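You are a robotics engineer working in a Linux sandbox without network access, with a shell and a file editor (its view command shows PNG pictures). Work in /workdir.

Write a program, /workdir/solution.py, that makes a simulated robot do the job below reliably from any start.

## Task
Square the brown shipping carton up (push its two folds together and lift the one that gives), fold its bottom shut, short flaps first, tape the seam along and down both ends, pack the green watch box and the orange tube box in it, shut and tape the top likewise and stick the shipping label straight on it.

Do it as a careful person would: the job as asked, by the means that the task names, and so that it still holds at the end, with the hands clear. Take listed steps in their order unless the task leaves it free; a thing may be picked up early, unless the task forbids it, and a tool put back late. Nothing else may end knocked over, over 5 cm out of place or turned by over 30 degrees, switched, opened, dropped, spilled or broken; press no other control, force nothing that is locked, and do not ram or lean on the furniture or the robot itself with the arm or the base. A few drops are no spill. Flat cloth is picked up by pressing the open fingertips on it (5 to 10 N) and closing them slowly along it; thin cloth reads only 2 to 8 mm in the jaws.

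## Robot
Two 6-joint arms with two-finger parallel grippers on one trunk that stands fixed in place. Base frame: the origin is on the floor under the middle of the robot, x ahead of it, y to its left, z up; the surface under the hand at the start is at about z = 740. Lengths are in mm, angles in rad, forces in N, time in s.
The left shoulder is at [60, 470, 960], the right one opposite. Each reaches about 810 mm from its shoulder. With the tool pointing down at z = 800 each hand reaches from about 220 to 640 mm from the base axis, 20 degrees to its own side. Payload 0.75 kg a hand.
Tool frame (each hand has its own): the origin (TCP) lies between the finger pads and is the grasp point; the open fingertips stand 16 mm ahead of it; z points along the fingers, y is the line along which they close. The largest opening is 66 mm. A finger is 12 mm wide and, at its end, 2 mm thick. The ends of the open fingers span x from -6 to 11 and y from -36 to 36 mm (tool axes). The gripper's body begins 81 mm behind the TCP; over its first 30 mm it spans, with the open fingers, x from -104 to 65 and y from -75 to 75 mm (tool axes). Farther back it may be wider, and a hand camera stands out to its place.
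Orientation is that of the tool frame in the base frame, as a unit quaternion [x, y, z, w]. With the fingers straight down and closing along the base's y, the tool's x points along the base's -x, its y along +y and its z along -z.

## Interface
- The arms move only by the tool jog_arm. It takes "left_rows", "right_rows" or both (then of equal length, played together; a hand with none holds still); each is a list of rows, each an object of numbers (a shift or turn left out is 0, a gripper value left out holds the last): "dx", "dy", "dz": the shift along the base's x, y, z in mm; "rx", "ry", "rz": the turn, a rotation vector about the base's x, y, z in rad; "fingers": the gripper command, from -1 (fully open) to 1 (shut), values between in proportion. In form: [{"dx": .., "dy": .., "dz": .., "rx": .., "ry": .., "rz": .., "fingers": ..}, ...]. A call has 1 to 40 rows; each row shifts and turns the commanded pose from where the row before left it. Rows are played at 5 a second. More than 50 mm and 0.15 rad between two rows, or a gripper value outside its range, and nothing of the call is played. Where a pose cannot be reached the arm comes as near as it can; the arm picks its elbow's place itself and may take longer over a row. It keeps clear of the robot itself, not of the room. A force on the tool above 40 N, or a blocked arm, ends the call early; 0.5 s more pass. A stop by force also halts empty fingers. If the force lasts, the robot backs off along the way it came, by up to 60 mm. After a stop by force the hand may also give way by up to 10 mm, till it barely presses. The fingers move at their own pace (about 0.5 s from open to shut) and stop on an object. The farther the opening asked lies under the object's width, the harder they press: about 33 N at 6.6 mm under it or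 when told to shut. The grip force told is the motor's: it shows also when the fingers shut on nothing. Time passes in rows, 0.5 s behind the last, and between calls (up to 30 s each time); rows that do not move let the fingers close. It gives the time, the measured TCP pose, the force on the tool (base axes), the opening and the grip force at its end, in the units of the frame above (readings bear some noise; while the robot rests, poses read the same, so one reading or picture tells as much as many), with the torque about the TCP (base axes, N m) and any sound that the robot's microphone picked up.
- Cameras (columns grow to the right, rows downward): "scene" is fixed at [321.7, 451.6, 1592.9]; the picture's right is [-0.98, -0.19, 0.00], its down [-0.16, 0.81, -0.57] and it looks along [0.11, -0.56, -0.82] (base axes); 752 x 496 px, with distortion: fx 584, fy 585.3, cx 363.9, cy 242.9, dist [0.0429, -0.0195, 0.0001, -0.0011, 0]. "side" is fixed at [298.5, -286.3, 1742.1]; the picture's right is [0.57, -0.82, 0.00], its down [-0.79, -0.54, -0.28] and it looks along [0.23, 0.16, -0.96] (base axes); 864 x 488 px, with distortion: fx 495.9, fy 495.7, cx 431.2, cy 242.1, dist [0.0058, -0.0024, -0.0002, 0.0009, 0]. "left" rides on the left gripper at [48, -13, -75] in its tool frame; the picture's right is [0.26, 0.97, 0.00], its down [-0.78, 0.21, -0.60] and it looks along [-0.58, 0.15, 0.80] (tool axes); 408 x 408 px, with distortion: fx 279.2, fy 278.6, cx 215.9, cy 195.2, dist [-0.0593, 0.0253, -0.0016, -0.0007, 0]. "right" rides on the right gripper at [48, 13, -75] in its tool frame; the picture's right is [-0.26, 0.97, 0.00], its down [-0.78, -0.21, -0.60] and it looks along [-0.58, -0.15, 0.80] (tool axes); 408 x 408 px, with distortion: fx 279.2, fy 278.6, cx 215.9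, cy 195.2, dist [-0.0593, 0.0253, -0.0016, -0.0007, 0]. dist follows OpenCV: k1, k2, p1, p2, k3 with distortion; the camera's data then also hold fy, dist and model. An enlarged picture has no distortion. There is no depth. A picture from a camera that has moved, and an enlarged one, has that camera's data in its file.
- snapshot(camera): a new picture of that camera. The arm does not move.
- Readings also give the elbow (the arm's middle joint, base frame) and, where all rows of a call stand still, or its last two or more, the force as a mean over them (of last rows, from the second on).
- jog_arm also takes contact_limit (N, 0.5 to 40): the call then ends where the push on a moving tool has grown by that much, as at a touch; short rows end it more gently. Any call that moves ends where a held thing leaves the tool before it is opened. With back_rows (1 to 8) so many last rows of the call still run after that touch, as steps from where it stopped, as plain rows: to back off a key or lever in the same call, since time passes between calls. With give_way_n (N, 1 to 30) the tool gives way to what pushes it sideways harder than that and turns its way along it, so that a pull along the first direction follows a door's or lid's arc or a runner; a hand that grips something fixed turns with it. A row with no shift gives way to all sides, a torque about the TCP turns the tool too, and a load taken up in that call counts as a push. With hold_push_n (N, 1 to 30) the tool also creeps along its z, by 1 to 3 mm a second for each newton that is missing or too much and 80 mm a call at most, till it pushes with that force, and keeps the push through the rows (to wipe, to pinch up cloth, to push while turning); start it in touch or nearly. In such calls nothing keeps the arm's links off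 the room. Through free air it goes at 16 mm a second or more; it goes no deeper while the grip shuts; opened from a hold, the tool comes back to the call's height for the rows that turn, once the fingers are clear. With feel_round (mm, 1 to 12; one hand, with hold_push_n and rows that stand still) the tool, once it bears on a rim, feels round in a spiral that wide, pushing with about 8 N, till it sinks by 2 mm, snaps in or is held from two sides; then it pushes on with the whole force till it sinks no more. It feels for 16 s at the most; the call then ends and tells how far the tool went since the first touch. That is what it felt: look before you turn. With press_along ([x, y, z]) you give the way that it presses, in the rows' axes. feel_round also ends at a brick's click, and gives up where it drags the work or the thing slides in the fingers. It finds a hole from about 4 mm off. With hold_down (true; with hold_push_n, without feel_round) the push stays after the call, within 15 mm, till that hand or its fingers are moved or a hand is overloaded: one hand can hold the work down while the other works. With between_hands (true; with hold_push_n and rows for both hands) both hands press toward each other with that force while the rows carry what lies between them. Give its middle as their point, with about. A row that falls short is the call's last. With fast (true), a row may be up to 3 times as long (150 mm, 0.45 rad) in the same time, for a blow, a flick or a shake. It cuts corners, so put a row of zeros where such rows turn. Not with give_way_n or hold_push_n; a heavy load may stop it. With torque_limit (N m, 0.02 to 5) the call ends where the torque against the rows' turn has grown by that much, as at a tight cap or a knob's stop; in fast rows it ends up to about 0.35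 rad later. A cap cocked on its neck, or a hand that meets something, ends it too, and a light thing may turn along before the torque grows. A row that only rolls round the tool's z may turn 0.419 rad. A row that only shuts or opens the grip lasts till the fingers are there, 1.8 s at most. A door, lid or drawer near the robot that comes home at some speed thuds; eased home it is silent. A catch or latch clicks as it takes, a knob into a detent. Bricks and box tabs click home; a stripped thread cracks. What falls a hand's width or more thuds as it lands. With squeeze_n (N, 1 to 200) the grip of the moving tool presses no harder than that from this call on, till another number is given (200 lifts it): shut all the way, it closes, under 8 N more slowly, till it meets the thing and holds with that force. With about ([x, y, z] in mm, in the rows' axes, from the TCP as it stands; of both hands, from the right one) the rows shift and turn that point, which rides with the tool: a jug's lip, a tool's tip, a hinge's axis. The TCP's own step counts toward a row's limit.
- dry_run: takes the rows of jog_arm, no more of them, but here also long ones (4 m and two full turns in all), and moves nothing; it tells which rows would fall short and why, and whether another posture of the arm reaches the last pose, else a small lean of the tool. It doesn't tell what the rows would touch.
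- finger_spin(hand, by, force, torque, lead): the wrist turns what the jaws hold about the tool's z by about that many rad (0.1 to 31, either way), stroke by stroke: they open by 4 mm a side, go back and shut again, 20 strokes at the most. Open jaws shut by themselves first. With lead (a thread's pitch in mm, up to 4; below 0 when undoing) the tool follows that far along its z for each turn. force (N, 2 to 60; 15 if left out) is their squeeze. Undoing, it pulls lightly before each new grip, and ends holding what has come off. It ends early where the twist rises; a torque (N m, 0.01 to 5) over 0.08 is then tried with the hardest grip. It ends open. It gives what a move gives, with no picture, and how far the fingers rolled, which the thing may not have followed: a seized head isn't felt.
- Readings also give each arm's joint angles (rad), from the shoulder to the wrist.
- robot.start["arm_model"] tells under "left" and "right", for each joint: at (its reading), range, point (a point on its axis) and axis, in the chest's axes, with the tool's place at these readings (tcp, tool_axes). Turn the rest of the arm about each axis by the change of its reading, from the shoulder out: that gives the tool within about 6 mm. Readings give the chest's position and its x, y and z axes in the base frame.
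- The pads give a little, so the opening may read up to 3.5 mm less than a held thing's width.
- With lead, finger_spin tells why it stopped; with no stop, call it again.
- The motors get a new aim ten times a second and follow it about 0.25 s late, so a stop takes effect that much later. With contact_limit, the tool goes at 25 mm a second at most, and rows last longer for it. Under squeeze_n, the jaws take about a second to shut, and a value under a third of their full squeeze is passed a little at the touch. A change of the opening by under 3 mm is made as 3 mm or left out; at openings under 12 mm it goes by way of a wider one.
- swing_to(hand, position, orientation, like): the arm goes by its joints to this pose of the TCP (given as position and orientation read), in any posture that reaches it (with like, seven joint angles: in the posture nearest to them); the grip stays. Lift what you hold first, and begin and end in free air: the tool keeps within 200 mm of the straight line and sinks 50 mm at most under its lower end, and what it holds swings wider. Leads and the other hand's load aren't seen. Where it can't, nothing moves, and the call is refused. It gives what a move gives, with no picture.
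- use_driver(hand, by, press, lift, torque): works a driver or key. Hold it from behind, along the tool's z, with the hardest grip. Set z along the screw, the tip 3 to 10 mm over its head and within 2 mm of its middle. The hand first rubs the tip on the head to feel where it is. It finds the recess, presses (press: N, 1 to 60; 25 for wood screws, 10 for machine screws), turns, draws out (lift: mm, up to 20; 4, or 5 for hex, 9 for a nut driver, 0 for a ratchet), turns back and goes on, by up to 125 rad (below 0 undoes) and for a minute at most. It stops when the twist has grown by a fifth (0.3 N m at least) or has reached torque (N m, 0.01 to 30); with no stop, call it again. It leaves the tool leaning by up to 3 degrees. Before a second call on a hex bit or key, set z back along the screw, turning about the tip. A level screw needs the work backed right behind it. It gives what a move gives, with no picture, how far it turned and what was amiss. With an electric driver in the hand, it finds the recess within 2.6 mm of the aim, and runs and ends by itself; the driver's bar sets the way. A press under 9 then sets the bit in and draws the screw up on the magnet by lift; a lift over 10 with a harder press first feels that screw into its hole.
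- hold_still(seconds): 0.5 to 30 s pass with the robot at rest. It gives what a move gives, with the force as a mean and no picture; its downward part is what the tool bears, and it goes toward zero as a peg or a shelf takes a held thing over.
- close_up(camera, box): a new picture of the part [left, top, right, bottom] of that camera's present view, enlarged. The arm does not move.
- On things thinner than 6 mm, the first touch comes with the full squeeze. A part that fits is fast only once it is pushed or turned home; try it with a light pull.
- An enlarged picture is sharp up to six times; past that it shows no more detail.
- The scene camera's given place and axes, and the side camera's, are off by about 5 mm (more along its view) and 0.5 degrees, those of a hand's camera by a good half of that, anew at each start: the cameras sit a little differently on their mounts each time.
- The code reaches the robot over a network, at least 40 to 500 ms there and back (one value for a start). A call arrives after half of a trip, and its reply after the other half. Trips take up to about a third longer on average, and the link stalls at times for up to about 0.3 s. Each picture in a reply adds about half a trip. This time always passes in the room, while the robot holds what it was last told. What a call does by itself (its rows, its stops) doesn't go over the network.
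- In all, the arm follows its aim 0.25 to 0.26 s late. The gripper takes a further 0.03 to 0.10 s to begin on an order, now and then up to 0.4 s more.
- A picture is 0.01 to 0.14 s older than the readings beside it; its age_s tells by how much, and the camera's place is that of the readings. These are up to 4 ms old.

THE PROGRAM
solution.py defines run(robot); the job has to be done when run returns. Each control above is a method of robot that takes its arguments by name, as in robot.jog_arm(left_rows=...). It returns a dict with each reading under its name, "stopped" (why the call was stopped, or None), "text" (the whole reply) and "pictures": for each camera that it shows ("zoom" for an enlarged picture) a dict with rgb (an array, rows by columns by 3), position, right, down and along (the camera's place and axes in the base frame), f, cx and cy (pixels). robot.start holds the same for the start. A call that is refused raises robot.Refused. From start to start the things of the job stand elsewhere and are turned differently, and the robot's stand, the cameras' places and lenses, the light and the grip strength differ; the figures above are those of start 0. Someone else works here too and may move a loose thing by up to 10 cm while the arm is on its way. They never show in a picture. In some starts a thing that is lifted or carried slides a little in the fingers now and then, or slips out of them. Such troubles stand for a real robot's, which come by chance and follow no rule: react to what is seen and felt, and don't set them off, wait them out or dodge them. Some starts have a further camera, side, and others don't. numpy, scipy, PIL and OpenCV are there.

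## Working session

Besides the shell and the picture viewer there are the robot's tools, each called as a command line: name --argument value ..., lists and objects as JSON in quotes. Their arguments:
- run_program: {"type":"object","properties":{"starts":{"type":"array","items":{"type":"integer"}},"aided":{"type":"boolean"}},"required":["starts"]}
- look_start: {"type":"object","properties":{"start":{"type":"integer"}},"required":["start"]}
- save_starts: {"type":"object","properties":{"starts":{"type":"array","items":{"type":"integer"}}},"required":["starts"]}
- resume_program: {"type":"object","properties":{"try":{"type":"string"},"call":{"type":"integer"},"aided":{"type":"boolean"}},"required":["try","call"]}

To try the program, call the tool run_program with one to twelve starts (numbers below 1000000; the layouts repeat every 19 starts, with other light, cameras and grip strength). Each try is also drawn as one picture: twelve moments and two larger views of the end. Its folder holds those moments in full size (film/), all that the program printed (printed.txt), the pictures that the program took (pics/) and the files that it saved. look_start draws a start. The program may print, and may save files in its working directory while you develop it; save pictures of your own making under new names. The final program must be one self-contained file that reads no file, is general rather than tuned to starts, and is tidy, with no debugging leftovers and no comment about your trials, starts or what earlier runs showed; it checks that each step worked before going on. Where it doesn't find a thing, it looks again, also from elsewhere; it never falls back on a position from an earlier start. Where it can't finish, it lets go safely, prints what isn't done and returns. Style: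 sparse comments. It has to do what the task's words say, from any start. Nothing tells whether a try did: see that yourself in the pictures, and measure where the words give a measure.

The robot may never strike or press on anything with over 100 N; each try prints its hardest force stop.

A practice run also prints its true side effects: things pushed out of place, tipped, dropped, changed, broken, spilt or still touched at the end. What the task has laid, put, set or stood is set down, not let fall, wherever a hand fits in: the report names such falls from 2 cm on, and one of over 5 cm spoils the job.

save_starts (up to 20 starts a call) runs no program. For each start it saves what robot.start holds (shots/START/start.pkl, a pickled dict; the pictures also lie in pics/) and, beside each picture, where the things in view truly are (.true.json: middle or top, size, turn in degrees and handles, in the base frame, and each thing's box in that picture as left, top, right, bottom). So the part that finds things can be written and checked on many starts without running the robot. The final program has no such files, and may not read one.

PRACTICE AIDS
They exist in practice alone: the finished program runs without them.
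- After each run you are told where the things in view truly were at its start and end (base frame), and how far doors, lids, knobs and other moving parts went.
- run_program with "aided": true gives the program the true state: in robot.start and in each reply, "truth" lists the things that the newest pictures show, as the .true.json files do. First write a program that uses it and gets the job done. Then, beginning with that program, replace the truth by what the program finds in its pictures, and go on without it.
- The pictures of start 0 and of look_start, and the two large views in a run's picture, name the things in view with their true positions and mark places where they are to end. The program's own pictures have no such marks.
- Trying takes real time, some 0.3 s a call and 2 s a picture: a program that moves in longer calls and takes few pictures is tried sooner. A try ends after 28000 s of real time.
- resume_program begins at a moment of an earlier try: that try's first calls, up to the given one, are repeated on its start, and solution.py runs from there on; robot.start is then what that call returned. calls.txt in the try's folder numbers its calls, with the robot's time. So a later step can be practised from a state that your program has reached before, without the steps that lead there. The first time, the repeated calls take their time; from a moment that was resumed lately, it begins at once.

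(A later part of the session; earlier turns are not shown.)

```bash
cd /workdir; cat src/60_square.py src/65_shut.py
```

```text
PINCH_AT, PINCH_DEPTH = 25.0, 40.0


def on_raised_flap(pose, x, r, angle):
    return on_table(pose, np.stack(np.broadcast_arrays(x, -53 - r * math.cos(rad(angle)), 10.5 + r * math.sin(rad(angle))), -1))


class Squaring(Surveying):
    def flat_gap(self, poses):
        things = np.concatenate([s for name, s in self.things.items() if name not in ('flat', 'table')] + [TRUNK])
        flats = np.concatenate([block(on_table(pose, 15 * Z), rot_z(pose[2]), (SPAN, 258, 30)) for pose in poses])
        return min(gaps(flats, things).min(), min(pose[0] for pose in poses) - self.edge - 90)

    def drag(self, goal):
        """Open fingertips carry the flat carton along; rubbing round in small circles lets it turn with them."""
        rig, right, pose = self.rig, self.right, self.poses['flat']
        turn, right.tip = wrap(goal[2] - pose[2]), TIP

        def path(via, end, turn, ts):
            return np.column_stack([np.interp(ts, (0, 0.25, 0.75, 1), c) for c in zip(pose[:2], via, via, end)] + [pose[2] + turn * ts])

        via = (pose + goal)[:2] / 2
        ts = np.linspace(0.12, 0.88, 4 + int(abs(turn) / 0.25))
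        via = via + max(grid((-90, 90), (-90, 90), 0, 15)[:, :2], key=lambda d: min(30, self.flat_gap(path(via + d, goal[:2], turn, ts))) - 0.1 * norm(d))
        end, turn = (goal[:2], 1.1 * turn) if abs(turn) < 1.1 else (via, math.copysign(1, turn))
        loops = math.ceil(abs(turn) / 0.3 - 0.2)
        ts = np.linspace(0, 1, 10 * loops + 11)
        circles = np.array([rot_z(2 * math.pi * (loops + 1) * t)[:, 0] for t in ts]) * np.interp(ts, (0, 0.15, 0.9, 1), (0, 22, 22, 0))[:, None] * (loops > 0)
        poses = path(via, end, turn, ts)

        def rub(x, heading):
            way = [with_point(TIP, on_table(p, vec(x, 0, 12)) + c, fork(rot_z(p[2] + rad(heading))[:, 0], 90)) for p, c in zip(poses, circles)]
            return [(way[0][0] + 70 * Z, way[0][1])] + way

        _, way, q = self.choose(right, rub, [(x, h) for x in (0, 40, -40) for h in (90, 0, 180, 270)], self.around(right, ('flat', 'table')), opening=66, enough=12)
        self.travel(right, q, OPEN)
        self.still_there('flat')
        rig.move({right: [(way[1][0] + 8 * Z, None)]})
        rig.settle(right)
        rig.move({right: way[1:2]}, loads={right: -10 * Z}, rest=2)
        rig.move({right: way[2:]}, step=16)
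        rig.move({right: [(right.pose[0] + 5 * Z, None)]}, loads={right: 0 * Z}, step=2)
        self.leave(right, 80 * Z)
        self.lay('flat', poses[-1])
        self.find('flat', right, 1, 430)

    def raising(self, pose, pick):
        """The ways to hold the flat carton down, to lever its flap up and to pinch that."""
        left, right = self.left, self.right
        ex, ey = rot_z(pose[2])[:, :2].T

        def hold(x, pitch, turn):
            return [with_point(vec(6, 0, 16), on_table(pose, vec(x, -20, z)), fork(rot_z(turn) @ ex, pitch)) for z in (60, 10)]

        def lever(pitch):
            return [with_point(vec(0, -33, 16), on_table(pose, vec(48, y, z)), chisel(ey, pitch)) for y, z in ((-138, 60), (-138, 4.5), (-50, 75))]

        yield pick(right, lever, [(48,), (52,)], self.around(right, ('flat', 'table', 'arm')), opening=66, skip=FINGERS, enough=12)
        yield pick(left, hold, [(x, p, t) for x in (-95, -135) for t in (0.2, 0.4, 0, 0.55) for p in (46, 52)], self.around(left, ('flat', 'arm')), opening=66, skip=FINGERS, enough=12)

    def bring_flat(self):
        """Slides the flat carton to where both hands can work on it."""
        def room(pose, need):
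            least = self.flat_gap([pose]) + 5
            for plan in self.raising(pose, self.best) if least > need else ():
                least = min(least, plan[0])
                if least <= need:
                    break
            return least

        for _ in range(9):
            pose = self.poses['flat']
            if room(pose, 4) > 4:
                return
            places = corners(range(425, 501, 15), range(-320, -100, 15), np.radians([-105, -98, -91, -84]))
            best = 0, None
            for place in sorted(places, key=lambda p: norm(p[:2] - pose[:2]) + 100 * abs(wrap(p[2] - pose[2]))):
                least = 99
                for d in ((0, 0, 0), (-8, 0, 0.05), (8, -8, -0.05), (0, 8, 0.05)):
                    least = min(least, room(place + d, best[0] + 0.5)) if least > best[0] + 0.5 else 0
                best = max(best, (least, place), key=lambda b: b[0] - 0.5 * (b[1] is place))
                if best[0] > 7:
                    break
            self.planned(best)
            if best[1] is None:
                break
            self.drag(best[1])
        raise Trouble('the flat carton could not be brought within reach')

    def planned(self, what):
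        pass

    def raise_flap(self):
        """The left hand holds the flat carton down while the right levers the upper long flap up."""
        rig, left, right, pose = self.rig, self.left, self.right, self.poses['flat']
        ex, ey = rot_z(pose[2])[:, :2].T
        left.tip, right.tip = vec(6, 0, 16), vec(0, -33, 16)

        def W(*P):
            return on_table(pose, vec(*P))

        (_, way, q), (_, held, q_held) = self.raising(pose, self.choose)
        self.travel(right, q, OPEN)
        self.travel(left, q_held, OPEN)
        self.still_there('flat')
        R = way[0][1]
        rig.move({left: [(held[1][0] + 10 * Z, None)], right: [way[1]]})
        rig.settle(left, right)
        rig.move({left: [held[1]], right: [with_point(right.tip, W(48, -137, 4.5), R)]}, loads={left: -22 * Z})
        rig.move({right: [with_point(right.tip, W(48, -123, 4.5), R)]}, step=5)
        for a in (6, 14, 24, 36, 48, 60, 72, 84, 90):
            c, s = math.cos(rad(a)), math.sin(rad(a))
            edge, n = W(48, -53 - FLAP * c, 8.7 + FLAP * s), ey * s + Z * c
            push = min(9, max(right.more(n) @ n, min(1, a / 22) * 6)) * n
            steady = left.more([X, Y], 10) - (push - right.load) * (0.5, 0.5, 0)
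            rig.move({right: [with_point(right.tip, edge + R[:, 2] * (8 + a / 12), R)], left: [(None, None)]}, loads={right: push, left: steady}, step=6)
        rig.move({right: [with_point(right.tip, W(48, y, z), R) for y, z in ((-90, 58), (-130, 75))], left: [(None, None)]},
                 loads={right: 0 * Z, left: -15 * Z}, step=12)
        rig.move({left: [(left.pose[0] + 4 * Z, None), held[0], (held[0][0] + 70 * Z - 70 * ex, None)]}, loads={left: 0 * Z})
        self.park(left)

    def see_raised_flap(self):
        pose, scores = self.find('flat', self.right, 1, 400), {}
        for angle in range(0, 80, 2):
            rim = on_raised_flap(pose, np.array([-27, -27, 177, 177]), np.array([25, FLAP, FLAP, 25]), angle)
            E = lines(zip(rim, rim[1:]))
            scores[angle] = sum(((clear - 0.1) * free).mean() for clear, free in (view.contrast(E[:, :3], E[:, 3:]) for view in self.seen))
        return pose, max(scores, key=scores.get)

    def pinch_flap(self, pose, angle):
        rig, right, self.spring = self.rig, self.right, angle
        right.tip = np.zeros(3)
        before, at = (on_raised_flap(pose, PINCH_AT, r, angle) for r in (101, PINCH_DEPTH))

        def carry(flip):
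            R = chisel(rot_z(pose[2])[:, 1], max(42, angle), flip)
            return [(before, R), (at, R), (at + 130 * Z, R)] + self.righting(flip)

        (self.flip,), _, q = self.choose(right, carry, [(1,), (-1,)], self.around(right, ('flat', 'table', 'arm')), -5, opening=40, skip=FINGERS)
        self.travel(right, q, -0.2)
        self.still_there('flat')
        rig.settle(right)
        rig.go(right, at, step=10)
        rig.go(right, grip=SHUT, rest=4)
        self.note('pinched')
        if right.opening < 1:
            raise Trouble('the flap was missed')

    def standing(self):
        x, y, yaw = self.place
        return Carton(vec(x, y, TABLE + FLAP + HEIGHT), rot_z(yaw), 0, (0, 0, 0, -self.spring))

    def righting(self, flip):
        """The hand's poses from holding the carton aloft, its walls hanging, to holding it upright over its place."""
        self.flip = flip
        p0, p1 = vec(370, -110, 1050), self.pinch_pose(self.standing(), self.spring)[0] * (1, 1, 0) + 1050 * Z
        return [(p0 + t * (p1 - p0) + math.sin(math.pi * t) * vec(-35, -35, 35), rot_z(t * (self.place[2] - math.pi / 2)) @ rot_y(t * rad(168 - 2 * self.spring)) @ chisel(X, self.spring, flip))
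                for t in np.linspace(0, 1, 6)]

    def pinched(self, pose, angle, skew):
        """The carton as it hangs from its right long flap, bent outward by angle."""
        model = Carton(np.zeros(3), np.eye(3), skew, (0, 0, 0, -angle))
        p, R = self.pinch_pose(model, angle)
        turn = pose[1] @ R.T
        return model.but(p=pose[0] - turn @ p, R=turn)

    def pinch_pose(self, carton, angle):
        P, normal = carton.on_flap(RIGHT, -angle, PINCH_DEPTH, SHORT / 2 - PINCH_AT, CARD / 2)
        return P, frame(carton.on_flap(RIGHT, -angle, 0, 0, 0)[0] - carton.on_flap(RIGHT, -angle, 1, 0, 0)[0], self.flip * normal)

    def open_walls(self):
        """The carton hangs from its flap; the left hand pushes the short wall round and past square."""
        rig, left, right = self.rig, self.left, self.right
        self.things.pop('flat', None)
        self.poses.pop('flat', None)
        aloft = self.righting(self.flip)[0]
        rig.move({right: [(right.goal[0] + 130 * Z, None), aloft]}, step=20)
        rig.settle(right)
        hanging = self.pinched(right.pose, self.spring - 14, 0)
        ex, ey, ez = hanging.R.T
        fold = hanging.at(LONG / 2, -SHORT / 2, -14)
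        self.carton = self.pinched(right.pose, self.spring - 14, 60)
        left.tip = TIP
        bend = 152

        def at(angle, off=0.0, turn=0.0, flip=1):
            c, s = math.cos(rad(angle)), math.sin(rad(angle))
            normal = s * ex - c * ey
            return with_point(TIP, fold + 105 * (c * ex + s * ey) + (7 + off) * normal, fork(rot_z(turn) @ -Y, 58 - 0.44 * angle, flip)), normal

        def push(turn, flip):
            return [at(20, 50, turn, flip)[0]] + [at(a, 0, turn, flip)[0] for a in (20, 55, 90, bend)]

        option, _, q = self.choose(left, push, [(t, f) for f in (1, -1) for t in (0, 0.25, -0.2)], self.around(left, ('carton',)), opening=0)
        self.travel(left, q, SHUT)
        angles = np.linspace(20, bend, 10)
        rig.move({left: [at(a, 0, *option)[0] for a in angles]}, loads={left: [-at(a)[1] * (0.5 + a / 55) for a in angles]}, step=12, rest=2)
        self.note('bent')
        rig.move({left: [at(a, 0, *option)[0] for a in (130, 110, 90)] + [at(85, 50, *option)[0]]}, loads={left: 0 * Z}, step=15)
        self.note('released')
        self.carton = self.pinched(right.pose, self.spring - 14, 0)
        self.park(left)

    def stand_up(self):
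        rig, right = self.rig, self.right
        self.carton, standing = None, self.standing()
        p, R = self.pinch_pose(standing, self.spring + 12)
        rig.move({right: self.righting(self.flip)[1:]}, turn=0.12)
        rig.settle(right)
        self.note('upright')
        rig.move({right: [(p + 45 * Z, R)]})
        rig.move({right: [(p + 15 * Z, R), self.pinch_pose(standing, self.spring)]}, loads={right: [0 * Z, -5 * Z]}, step=8, turn=0.05, rest=2)
        self.note('down')
        rig.move({right: [(right.pose[0], None)]}, loads={right: 0 * Z}, rest=1)
        rig.go(right, grip=-0.2, rest=3)
        rig.shift(right, -75 * right.goal[1][:, 2], step=20)
        self.carton = standing.but(R=rot_z(standing.yaw + 0.08), skew=8)

    def shift_carton(self, place):
        """Takes the standing carton by its right long flap and slides it to place."""
        rig, right, box = self.rig, self.right, self.carton
        right.tip = np.zeros(3)
        goal = box.moved(place)

        def slide(x, flip):
            def pose(carton, r):
                P, normal = carton.on_flap(RIGHT, box.upper[RIGHT], r, x, CARD / 2)
                return P, frame(carton.on_flap(RIGHT, box.upper[RIGHT], r - 1, x, CARD / 2)[0] - P, flip * normal)
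            return [pose(box, 108), pose(box, 48), pose(goal, 48), pose(goal, 108)]

        _, way, q = self.choose(right, slide, [(x, f) for x in (0, -30, 30) for f in (1, -1)], self.around(right, ('carton',)), opening=40)
        self.travel(right, q, -0.2)
        self.carton_still_there()
        rig.move({right: way[1:2]}, step=15)
        rig.go(right, grip=SHUT, rest=4)
        rig.move({right: [(way[2][0] + 2 * Z, way[2][1])]}, step=10, turn=0.07)
        rig.settle(right, within=2)
        rig.go(right, grip=-0.2, rest=3)
        rig.move({right: way[3:]}, step=20)
        self.carton = goal

    def bring_carton(self, place, within=8):
        for _ in range(2):
            if norm((self.carton.pose - place) * (1, 1, 70)) < within:
                break
            self.shift_carton(place)
            self.see_carton(self.right)
            within *= 2

    def choose_place(self):
        """Where the carton is to stand: in reach of both hands and clear of the other things."""
        things, x = np.concatenate([s for name, s in self.things.items() if name not in ('table', 'flat')]), max(self.edge + 114, 370)
        y = max(range(-95, -186, -5), key=lambda y: min(35, gaps(block(vec(x, y, TABLE + 50), np.eye(3), (217, 157, 90)), things)[0]))
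        self.place = vec(x, y, 0)

    def square(self):
        if self.carton is None:
            self.choose_place()
            pose, angle = self.see_raised_flap()
            if angle < 30:
                self.bring_flat()
                self.raise_flap()
                pose, angle = self.see_raised_flap()
                if angle < 30:
                    raise Trouble('the flap did not come up')
            self.pinch_flap(pose, angle)
            self.open_walls()
            self.stand_up()
        self.see_carton(self.right)


ACROSS, ASIDE = (-8, -22), (8, 50)  # where the left fingertip holds the shut flaps, before and after the first tape is on


class Shutting(Squaring):
    def crease(self, bend, sides):
        """Bends flaps in or out; sides: arm -> side. The back of a finger bears on the flap's edge, so the push is nearly upright."""
        rig, box = self.rig, self.carton
        sense, slope, beyond, ways = np.sign(bend), 15, 24, {}
        angles = np.r_[np.linspace(0, sense * min(abs(bend), 90 - slope), 7), np.linspace(90, bend, 4) if bend > 90 else []]
        for arm, side in sides.items():
            _, along, out, _ = box.hinge(side)

            def fold(lean, flip, aside):
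                way, R0 = [], rot(rad(lean) * pointing(sense * out, slope - 90)) @ chisel(sense * out, WEDGE + slope, flip)
                R1 = rot(rad(0.7 * lean) * out) @ chisel(out, 90, flip)
                ahead = R0 @ vec(0, flip * math.sin(rad(WEDGE)), math.cos(rad(WEDGE))) * beyond
                for a in sense * np.maximum(sense * angles, sense * box.upper[side]):
                    past = max(0, a - 90 + slope)
                    edge = box.on_flap(side, a, FLAP, aside, CARD * (sense > 0))[0]
                    way.append(with_point(vec(0, -2 * flip, 16), edge + rot(-rad(past) * along) @ ahead, rot(past / 50 * unrot(R1 @ R0.T)) @ R0))
                return [(way[0][0] + 20 * Z, R0)] + way

            sign = -1 if side == NEAR else 1
            options = [(sign * l, f, sign * y) for l in (0, 15, 30, -15) for y in (0, -12, 12, -24) for f in (1, -1)]
            others = np.delete(box.panels(), [side, 4 + side], 0)
            _, ways[arm], q = self.choose(arm, fold, options, self.around(arm, ('carton',), [others]), -4, opening=0)
            arm.tip = TIP
            self.travel(arm, q, SHUT)
        self.carton_still_there()
        rig.settle(*sides)
        rig.move({arm: way[1:2] for arm, way in ways.items()}, step=7)
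        for i, a in enumerate(angles):
            rig.move({arm: [way[1 + i]] for arm, way in ways.items()}, loads=dict.fromkeys(sides, -np.interp(abs(a), (22, 50), (22, 4)) * Z), step=5, rest=2 * (i == 0))
            self.note('fold %d' % a)
        rig.move({arm: way[-2:-5:-1] for arm, way in ways.items()}, loads=dict.fromkeys(sides, 0 * Z), step=12)
        for arm, side in sides.items():
            self.leave(arm, 30 * Z, 70 * Z)
            box.upper[side] = 0.55 * (bend - 11 * sense)
        box.skew *= 0.4
        self.note('creased')

    def nip(self, side):
        """Squeezes a folded short flap against its wall."""
        rig, right, box = self.rig, self.right, self.carton
        hinge, along, out, _ = box.hinge(side)

        def straddle(lean, flip, aside):
            R = rot(rad(lean) * out) @ frame(-Z, flip * out)
            return [with_point(TIP, hinge + aside * along + x * out + z * Z, R) for x, z in ((-22, 55), (-24, -34), (-3, -34))]

        sign = 1 if side == FAR else -1
        options = [(sign * l, f, sign * y) for l in (18, 26, 10, 0) for y in (0, -12, 12) for f in (1, -1)]
        others = np.delete(box.panels(), [side, 4 + side], 0)
        option, way, q = self.choose(right, straddle, options, self.around(right, ('carton',), [others]), -4, opening=[60, 60, 14])
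        self.travel(right, q, 1 - 60 / 33)
        self.carton_still_there()
        rig.settle(right)
        rig.move({right: way[1:2]}, loads={right: -3 * Z}, step=10)
        self.note('astride')
        for t in (0.33, 0.66, 1):
            rig.move({right: [(way[1][0] + t * (way[2][0] - way[1][0]), None)]}, {right: 1 - (60 - 48 * t) / 33}, step=4, squeeze_n=14, rest=2)
            self.note('nip %.1f' % t)
        rig.move({right: way[1:2]}, {right: 1 - 60 / 33}, {right: 0 * Z}, step=8, squeeze_n=200)
        rig.move({right: way[:1]}, step=15)
        box.upper[side] = 92
        self.note('nipped')

    def fold_long_flaps(self):
        """The hands push the long flaps against each other, so that the carton stays put."""
        rig, left, right, box = self.rig, self.left, self.right, self.carton
        sides, r = {left: LEFT, right: RIGHT}, 54
        start = box.upper[[LEFT, RIGHT]]
        even = max(45, start.max())
        bends = np.linspace(0, even - start.min(), 9)
        angles = np.vstack([np.minimum(start + bends[:, None], even), np.linspace((even, even), (90, 90), 5)[1:]]).T
        ways, loads = {}, {}
        for (arm, side), turning in zip(sides.items(), angles):
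            sign = 1 if arm is left else -1

            def push(heading, flip):
                way = [with_point(TIP, box.on_flap(side, a, r, 8 if arm is left else 22, CARD + off)[0],
                                  chisel(box.heading(-sign * (90 - heading)), np.clip(a + 48, 8, 35 if arm is left else 42), flip))
                       for a, off in [(turning[0], 22)] + [(a, 1) for a in turning]]
                return way + [self.pressing(x, y, up, 35, heading, flip) for x, y in (ACROSS, ASIDE) for up in (0, 20) if arm is left]

            option, ways[arm], q = self.choose(arm, push, [(h, f) for h in ((12, 25, 0) if arm is left else (0, -12, 12)) for f in (1, -1)],
                                               self.around(arm, ('carton', 'arm')), opening=0)
            loads[arm] = [-box.on_flap(side, a, 0)[1] * min(260, 20 + 7 * (a - turning[0])) / r for a in turning]
            arm.tip = TIP
            self.travel(arm, q, SHUT)
            if arm is left:
                self.holding = option
        self.carton_still_there()
        rig.settle(left, right)
        for i in range(len(angles[0])):
            rig.move({arm: [way[1 + i]] for arm, way in ways.items()}, loads={arm: f[i] for arm, f in loads.items()}, step=8)
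            self.note('fold %d %d' % tuple(angles[:, i]))
        rig.move({left: [(None, None)], right: [(None, None)]}, loads={left: -6 * Z, right: -10 * Z}, rest=2)
        box.upper[[LEFT, RIGHT]] = 90
        self.note('folded')
        if max(left.point[2], right.point[2]) > box.p[2] + 22:
            raise Trouble('the long flaps did not go down')

    def pressing(self, x, y, up, pitch, heading, flip):
        return with_point(TIP, self.carton.at(x, y, CARD + 2 + up), chisel(self.carton.heading(heading - 90), pitch, flip))

    def hold_seam(self):
        """The back of the left finger slides across the seam and holds both flaps."""
        way = [self.pressing(ACROSS[0], y, up, pitch, *self.holding) for y, up, pitch in ((15, 4, 31), (ACROSS[1], 4, 31), (ACROSS[1], 0, 35))]
        self.rig.move({self.left: way}, loads={self.left: [-5 * Z, -5 * Z, -14 * Z]}, step=6, rest=2)
        self.note('palm')
        self.leave(self.right, 20 * Z, 60 * Z - 60 * self.carton.R[:, 1])
        self.see_carton(self.right)
        if self.carton.upper.min() < 72:
            raise Trouble('the flaps are not shut')

    def fold_short_flap(self, side):
        """Bent far enough, the flap stays lying flat."""
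        right = self.right
        if self.carton.upper[side] < 48:
            self.bring_carton(self.place, 20)
            self.crease(125, {right: side})
            self.see_carton(right)
        if 40 < self.carton.upper[side] < 82:
            self.nip(side)
            self.see_carton(right)
        if self.carton.upper[side] < 76:
            raise Trouble('a short flap does not lie flat')

    def splay(self):
        """Both long flaps at once, so that the carton does not tip."""
        if self.carton.upper[[LEFT, RIGHT]].max() > -22:
            self.crease(-80, {self.left: LEFT, self.right: RIGHT})
            self.park(self.left)
            self.see_carton(self.right)
        if self.carton.upper[[LEFT, RIGHT]].max() > -18:
            raise Trouble('the long flaps do not stay apart')
```

```bash
cd /workdir; cat src/70_tape.py src/75_pack.py
```

```text
GUN_GRIP, GUN_HOLD = vec(-52, -18, -8), fork(X, 54)  # the handle's end bears on the gripper, so the gun cannot swing


def gun_pose(roller, G):
    return roller + G @ (GUN_GRIP - ROLLER), G @ GUN_HOLD


class Taping(Shutting):
    def rolling(self, x, z, tilt):
        """The hand's pose with the roller's axis at x, z over the seam."""
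        return gun_pose(self.carton.at(x, 0, z), self.carton.R @ rot_y(rad(tilt)) @ rot(X * math.pi / 2))

    def wrist_crossing(self):
        """Where on the seam, and at what tilt of the gun, the wrist can pass through straight without rolling."""
        tried = []
        for x in range(-95, 71, 5):
            for tilt in range(32, 66, 3):
                before, after = (self.right.solve(*self.rolling(x, 12, tilt + s * 8), vec(0.8, 0.3, 1.5, 1, s, 1.5))[0] for s in (1, -1))
                if before[4] > 0.1 and after[4] < -0.1:
                    tried.append((abs(before[3] - after[3]) + abs(before[4] + after[4]), x, tilt, after))
        if not tried:
            raise Trouble('the seam lies badly for the tape gun')
        return min(tried, key=lambda t: t[0])

    def over_gun(self, heights):
        """Postures above the gun's handle. The wrist is nearly straight there, so it keeps its bend."""
        right, pose = self.right, self.poses['gun']
        grip = gun_pose(on_table(pose, ROLLER + 29 * Z), rot_z(pose[2]))
        q, room = max((right.solve(*grip, vec(0, 0.3, 2, 0.5 * s, 0.5 * s, 0)) for s in (-1, 1)), key=lambda t: min(t[1], 0.1))
        if room < 0:
            raise Trouble('the tape gun is out of reach')
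        return [right.shifted(q, up * Z) for up in heights]

    def take_gun(self):
        rig, right = self.rig, self.right
        self.find('gun', right, 1, 380)
        way = self.over_gun((130, 105, 80, 60, 45, 34, 24, 15, 7, 0))
        self.travel(right, way[0], OPEN)
        self.still_there('gun')
        for part in (way[1:5], way[5:]):
            rig.play({right: part})
            rig.settle(right)
        rig.go(right, grip=SHUT, rest=4)
        if not 17 < right.opening < 27:
            raise Trouble('the tape gun was missed')
        right.held = placed(GUN, -GUN_HOLD.T @ GUN_GRIP, GUN_HOLD.T)
        right.weight = 4.0, GUN_HOLD.T @ (vec(10, 0, 0) - GUN_GRIP)
        right.tip = GUN_HOLD.T @ (ROLLER - GUN_GRIP)
        del self.things['gun']
        rig.play({right: way[::-1]})
        self.note('gun')

    def lay_tape(self):
        """Up the far wall, along the seam and down the near wall, in one strip."""
        rig, left, right, box = self.rig, self.left, self.right, self.carton
        end, top, leg = LONG / 2 + CARD + 8, CARD + 8, -52
        _, cross, tilt, beyond = self.wrist_crossing()

        def roll(x, z, tilt, push, steer=Y, **options):
            """Trims the way by what the hand lags along the steered axes."""
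            p, R = self.rolling(x, z, tilt)
            rig.move({right: [(p + box.R @ (trim * steer), R)]}, loads={right: box.R @ vec(push[0], 0, push[1])}, step=6, turn=0.05, **options)
            lag = (box.at(x, 0, z) - right.point) @ box.R
            trim[:] = np.clip(trim + 0.7 * lag, -20, 20) * steer
            self.note('%d %d %d' % (x, z, tilt))
            return lag

        trim = np.zeros(3)
        self.travel(right, right.solve(*self.rolling(end + 28, leg - 10, 80), vec(0.8, 0.3, 1.5, 1, 1, 1.5))[0])
        rig.settle(right)
        rig.move({left: [(None, None)]}, loads={left: box.R @ vec(3, 0, -22)})
        self.note('ready')
        roll(end, leg, 80, (-6, 0), Y + Z, rest=3)
        for z in (-36, -20, -5, 6):
            roll(end, z, 80, (-6, 0), Y + Z)
            if z == -36:
                rig.sounds.clear()
        roll(end - 3, top + 6, 79, (-5, 0), Y + Z)
        for up in range(6, 30, 4):
            if roll(end - 28, top + up, 76, (-3, 0), Y + 0.7 * Z)[0] > -3:
                break
        roll(70, top, np.interp(70, (cross, end), (tilt + 8, 72)), (-2, -8))
        if (right.point - box.p) @ box.R[:, 0] > 78:
            raise Trouble('the roller caught on the far corner')
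        rig.move({left: [(None, None)] + [self.pressing(*spot, up, 35, *self.holding) for spot, up in ((ACROSS, 15), (ASIDE, 15), (ASIDE, 0), (ASIDE, 0))]},
                 loads={left: [0 * Z, 0 * Z, 0 * Z, 0 * Z, -18 * Z]}, step=8, rest=2)
        self.note('aside')
        for t in np.linspace(0, 1, 2 + (70 - cross) // 35)[1:]:
            x = 70 + t * (cross - 70)
            roll(x, top, np.interp(x, (cross, end), (tilt + 8, 72)), (-2, -8))
        rig.swing(right, right.solve(*self.rolling(cross, top, tilt - 8), beyond)[0])
        self.note('after')
        for x in np.linspace(cross, -100, 2 + (100 + cross) // 35)[1:]:
            roll(x, top, 28, (-2, -7))
        for x, z, push in ((-end, top, (0, -4)), (-end - 4, 0, (3, -2)), (-end, -15, (7, -1)), (-end, -35, (7, -1)), (-end, leg, (7, -1))):
            whole = 'snap' not in rig.sounds and rig.sounds.count('rip') > 8
            roll(x, z, 28, push)
        self.note('near leg')
        self.leave(right, -25 * box.R[:, 0] - 4 * Z, -30 * box.R[:, 0] + 100 * Z)
        self.note('taped')
        return whole

    def put_gun_back(self):
        rig, right = self.rig, self.right
        way = self.over_gun((130, 110, 90, 70, 52, 37, 25, 20, 15, 10, 5, 0))
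        self.travel(right, way[0])
        rig.play({right: way[1:7]})
        rig.settle(right, within=3)
        right.weight = 0.0, right.weight[1]
        rig.play({right: way[7:] + way[-1:] * 2})
        self.note('gun down')
        rig.go(right, grip=OPEN, rest=4)
        right.held = solids()
        rig.play({right: way[::-1]})
        self.lay('gun', self.poses['gun'])

    def tape_shows(self):
        for attempt in range(2):
            if attempt:
                self.watch(self.right, self.carton_points(), 350, True)
                self.seen = self.views(self.carton_points())
            if (np.max([edge for sign in (1, -1) for edge in tape_edge(self.seen, self.carton, sign)], 0) > 0.2).all():
                return True
        return False

    def tape_shut(self):
        left, right = self.left, self.right
        for strip in range(3):
            self.bring_carton(self.place, 25)
            if self.carton.lower[LEFT] < 45 and self.carton.upper[LEFT] < 12:
                self.crease(55, {right: LEFT})
                self.see_carton(right)
            self.fold_long_flaps()
            self.hold_seam()
            self.take_gun()
            whole = self.lay_tape()
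            self.put_gun_back()
            self.leave(left, 30 * Z, 70 * Z + 40 * Y)
            self.park(left)
            self.see_carton(right)
            shows = self.tape_shows()
            self.taped(whole, shows)
            if self.carton.upper.min() > 80 and whole + shows >= (1 if strip else 2):
                return
        raise Trouble('the tape does not run all along the seam')

    def taped(self, *what):
        pass


INSIDE = 6  # the height of the carton's floor


class Packing(Taping):
    def quarter_roll(self, middle, R0, first, sense):
        """Both hands press their open fingertips on the long walls and roll the carton onto its next face."""
        rig, left, right = self.rig, self.left, self.right
        half = vec(LONG / 2 + CARD, SHORT / 2 + CARD, (HEIGHT + FLAP + CARD) / 2)
        goal, turn = vec(*self.place[:2], 0), wrap(self.place[2] - math.atan2(R0[1, 0], R0[0, 0]))
        steps = [(0, 0, 32), (0, 0, 1)] + [(t, 18, 1) for t in np.linspace(0, 1, 7)] + [(1, 0, 1), (1, 0, 32)]

        def roll(side):
            way = []
            for t, up, off in steps:
                angle = (t + (not first)) * math.pi / 2
                R = rot_z(t * turn) @ R0 @ rot_y(sense * angle)
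                centre = (middle + t * (goal - middle)) * (1, 1, 0) + (TABLE + abs(R[2]) @ half + up) * Z
                a = rad(8) * math.cos(angle)
                hand = frame(R @ vec(0, -side * math.cos(a), -math.sin(a)), R[:, 0] * (side if first else -side))
                way.append(with_point(TIP, centre + R @ vec(-35 * sense, side * (half[1] + off), 45 if first else -24), hand))
            return way

        ways = {left: roll(1), right: roll(-1)}
        for arm, way in ways.items():
            arm.tip = TIP
            self.travel(arm, self.choose(arm, lambda: way, [()], self.around(arm, ('carton', 'bulk', 'arm')), opening=66)[2], OPEN)
        if first:
            self.carton_still_there()
        rig.settle(left, right)

        def part(i, j, squeeze, **options):
            rig.move({arm: way[i:j] for arm, way in ways.items()}, loads={left: -squeeze * R0[:, 1], right: squeeze * R0[:, 1]}, **options)

        part(1, 2, 0, step=8)
        part(1, 2, 10, rest=3)
        self.note('squeezed')
        part(2, -2, 10, step=12)
        self.note('over')
        part(-2, -1, 10, step=5, rest=2)
        self.note('down')
        part(-2, -1, 0, rest=3)
        part(-1, None, 0, step=10)
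        self.things['bulk'] = block(goal + (TABLE + 108) * Z, rot_z(self.place[2]), (186, 157, 217))

    def turn_over(self):
        box, (x, y, yaw) = self.carton, self.place
        self.quarter_roll(box.p, box.R, True, 1)
        self.carton = None
        self.quarter_roll(vec(x, y, 0), rot_z(yaw), False, 1)
        del self.things['bulk']
        self.carton = Carton(vec(x, y, TABLE + HEIGHT + 2), rot_z(yaw), 0, (0, 0, 0, 0), (90, 90, 90, 90))
        self.note('turned')
        self.park(self.left)
        self.see_carton(self.right)

    def grips(self, name, tilts):
        """Ways to hold a box by its long sides, as poses in its own frame, the better ones first."""
        for along, cost in ((-12, 0), (0, 0), (12, 2), (-20, 4)):
            for tilt in tilts:
                yield with_point(TIP, vec(along, 0, GOODS[name][2] / 2 - 15), fork(-X, 90 - tilt)), cost

    def plan_packing(self, name, floor, spots):
        """The arm and its grip, and where the carton is to stand while it takes the box and while it sets it down."""
        cartons, best = [self.carton] + [self.carton.moved(place) for place in self.free_places()], (-99, None)
        for arm in (self.left, self.right):
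            for grip, cost in self.grips(name, (18, 24, 12, 6)):
                if best[0] > 7 - cost:
                    break
                takes = [min(10, self.taking(arm, name, grip, carton)[0]) for carton in cartons]
                if max(takes) < 0:
                    continue
                for j, under in enumerate(cartons):
                    put = self.putting(arm, name, grip, under, floor, spots(arm))[0]
                    for i, take in enumerate(takes):
                        worth = min(take, put) - cost - 3 * (i > 0) - 3 * (i != j) - 0.1 * (i + j)
                        if min(take, put) >= 0 and worth > best[0] and (i == j or (arm is self.left and j > 0)):
                            best = worth, (arm, grip, cartons[i], under)
        self.planned((name, round(best[0], 1), best[1] and (best[1][0].name, best[1][1][0], best[1][1][1][:, 2], best[1][2].pose, best[1][3].pose)))
        return best[1]

    def taking(self, arm, name, grip, carton):
        pose, things = self.poses[name], self.around(arm, (name, 'arm', 'carton'), [carton.panels()])
        centre = on_table(pose, (self.floors[name] + GOODS[name][2] / 2) * Z)
        ways = [[(centre + B @ grip[0] + up * Z, B @ grip[1]) for up in (75, 40, 0)] for B in (rot_z(pose[2]), rot_z(pose[2] + math.pi))]
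        return max(((*self.rate(arm, way, things, min(66, GOODS[name][1] + 14)), way) for way in ways), key=lambda t: t[0])

    def putting(self, arm, name, grip, carton, floor, spots):
        size, held, tried = GOODS[name], arm.held, []
        arm.held = placed(block(np.zeros(3), np.eye(3), size), -grip[1].T @ grip[0], grip[1].T)
        for x, y, yaw in spots:
            centre, B = carton.at(x, y, 0) * (1, 1, 0) + (floor + size[2] / 2) * Z, carton.R @ rot_z(rad(yaw))
            way = [(centre + B @ grip[0] + up * Z, B @ grip[1]) for up in (945 - floor, 60, 0)]
            tried.append((*self.rate(arm, way, carton.panels()[:8], size[1] + 6, enough=10), way, arm.held))
        arm.held = held
        return max(tried, key=lambda t: t[0])

    def check_grip(self, arm, name):
        if abs(arm.opening - GOODS[name][1] + 1.5) > 4:
            raise Trouble('the %s box is not in the hand' % name)

    def grasp(self, arm, name, grip):
        rig = self.rig
        arm.tip = np.zeros(3)
        _, q, way = self.taking(arm, name, grip, self.carton)
        self.travel(arm, q, max(OPEN, 1 - (GOODS[name][1] + 14) / 33))
        self.still_there(name)
        for pose in way[1:]:
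            rig.move({arm: [pose]}, step=12)
            rig.settle(arm)
        rig.go(arm, grip=SHUT, rest=7, squeeze_n=10)
        self.note('gripped')
        self.check_grip(arm, name)
        self.hold(arm, self.things.pop(name))
        self.carried = arm, name, way
        return way

    def set_down(self, arm, name, way):
        """Lowers the held box to the last of these poses, and comes back without it."""
        rig = self.rig
        rig.move({arm: way[:-1]}, step=15)
        rig.settle(arm)
        rig.move({arm: [(way[-1][0] + 12 * Z, way[-1][1])]}, step=10)
        self.note('low')
        rig.move({arm: [(way[-1][0] - 4 * Z, None)]}, step=3, rest=2)
        self.note('set')
        rig.go(arm, grip=1 - (GOODS[name][1] + 8) / 33, rest=3, squeeze_n=200)
        arm.held, self.carried = solids(), None
        rig.move({arm: way[-2::-1]}, step=15)
        self.note('packed')

    def pull_clear(self, name, more=solids()):
        """Sets a box that is hemmed in down where there is more room round it."""
        tried = [(self.taking(arm, name, grip, self.carton)[0] - cost, arm, grip) for arm in (self.left, self.right) for grip, cost in self.grips(name, (32, 18, 0))]
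        room, arm, grip = max(tried, key=lambda t: t[0])
        if room < -6:
            raise Trouble('no hand can take the %s box' % name)
        board, raised = self.things['board'], self.floors[name] > 0
        others = np.concatenate([self.around(arm, (name, 'table', 'arm') + ('board',) * raised), more])
        _, q, way = self.taking(arm, name, grip, self.carton)

        def worth(d):
            middle = on_table(self.poses[name], 5 * Z) + d
            if middle[0] < self.edge + 50 or arm.trace([(p + d, R) for p, R in way], q)[0] < 0.03:
                return -99
            if raised and gaps(block(middle, np.eye(3), (4, 4, 4)), board)[0] > 0:
                return -99
            return gaps(placed(self.things[name], d, np.eye(3)), others)[0] - 0.15 * norm(d)

        d = max(grid((-90, 90), (-90, 90), 0, 15), key=worth)
        self.planned(('pull', name, round(room), d))
        self.grasp(arm, name, grip)
        self.set_down(arm, name, [(way[-1][0] + shift, way[-1][1]) for shift in (14 * Z, d + 14 * Z, d)])
        self.leave(arm, 60 * Z)
        self.lay(name, self.poses[name] + d)

    def see_inside(self, name):
        """The box's place in the carton's frame, or None if it is not in there."""
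        self.see_carton(self.right)
        box = self.carton
        for attempt in range(2):
            points = box.p + grid((-70, 70), (-40, 40), -50, 35) @ box.R.T
            self.watch(self.right, points, 300, attempt > 0, steep=True)
            views, fits = self.views(points), []
            for floor in {INSIDE, INSIDE + GOODS['green'][2] * (name == 'orange')}:
                model, above = box_model(name, floor), box.panels()[:8]
                above[:, :8, 2] = np.maximum(above[:, :8, 2], TABLE + floor + GOODS[name][2])
                shown = [view.without(above) for view in views]
                pose, clear, _ = model.fit(shown, model.search(shown, box.p - (85, 55, 0), box.p + (85, 55, 0), 9, np.radians(range(0, 360, 15))))
                like = model.resemblance(shown, pose)
                self.matched(name, shown, pose, clear, _, like)
                fits += [(like * clear, pose)] * int(like > 0.3 and clear > 0.25)
            if fits:
                return (on_table(max(fits, key=lambda fit: fit[0])[1], 0 * Z) - box.p) @ box.R
        return None

    def pack(self, name, floor, spots):
        rig = self.rig
        if name in self.tried and self.see_inside(name) is not None:
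            return self.see_inside(name)
        for _ in range(3):
            self.park(self.right)
            self.find(name, self.left, 1, 280)
            self.park(self.left)
            plan = self.plan_packing(name, floor, spots)
            if plan:
                break
            self.pull_clear(name)
        else:
            raise Trouble('no hand can put the %s box into the carton' % name)
        arm, grip, aside, under = plan
        self.bring_carton(aside.pose)
        way = self.grasp(arm, name, grip)
        self.tried.add(name)
        rig.move({arm: way[:1]}, step=15, rest=3)
        self.note('lifted')
        self.check_grip(arm, name)
        if under is not aside:
            self.travel(arm, arm.solve(vec(340, 260, 980), arm.goal[1])[0])
            self.check_grip(arm, name)
            self.bring_carton(under.pose)
        _, q, way, arm.held = self.putting(arm, name, grip, self.carton, floor, spots(arm))
        self.travel(arm, q)
        self.check_grip(arm, name)
        self.carton_still_there()
        rig.settle(arm)
        self.set_down(arm, name, way)
        self.park(self.left)
        spot = self.see_inside(name)
        if spot is None:
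            raise Trouble('the %s box is not in the carton' % name)
        return spot

    def free_places(self):
        """Places for the carton, from as near to the left arm as the things allow towards the right."""
        things, places = np.concatenate([s for name, s in self.things.items() if name != 'table']), []
        for x in (max(self.edge + 115, 370), max(self.edge + 80, 305)):
            ys = [y for y in range(-50, -330, -5) if gaps(block(vec(x, y, TABLE + 50), np.eye(3), (217, 157, 90)), things)[0] > 12]
            places += [(x, y, 0.0) for y in (ys[:1] if places else ys[::9][:4])]
        return places

    def packed(self, name):
        self.things.pop(name, None)
        self.poses.pop(name, None)

    def pack_green(self):
        """The boxes go one on the other in the middle, where the short flaps pass them."""
        self.stack = self.pack('green', TABLE + INSIDE, lambda arm: [(x, y * arm.side, yaw * arm.side) for yaw in (90, 105) for y in (-17, -8) for x in (0, -6)])
        self.packed('green')

    def pack_orange(self):
        x, y, _ = self.stack
        self.pack('orange', TABLE + INSIDE + GOODS['green'][2], lambda arm: [(x, np.clip(y, -8, 8), 90 * arm.side)])
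        self.packed('orange')
```

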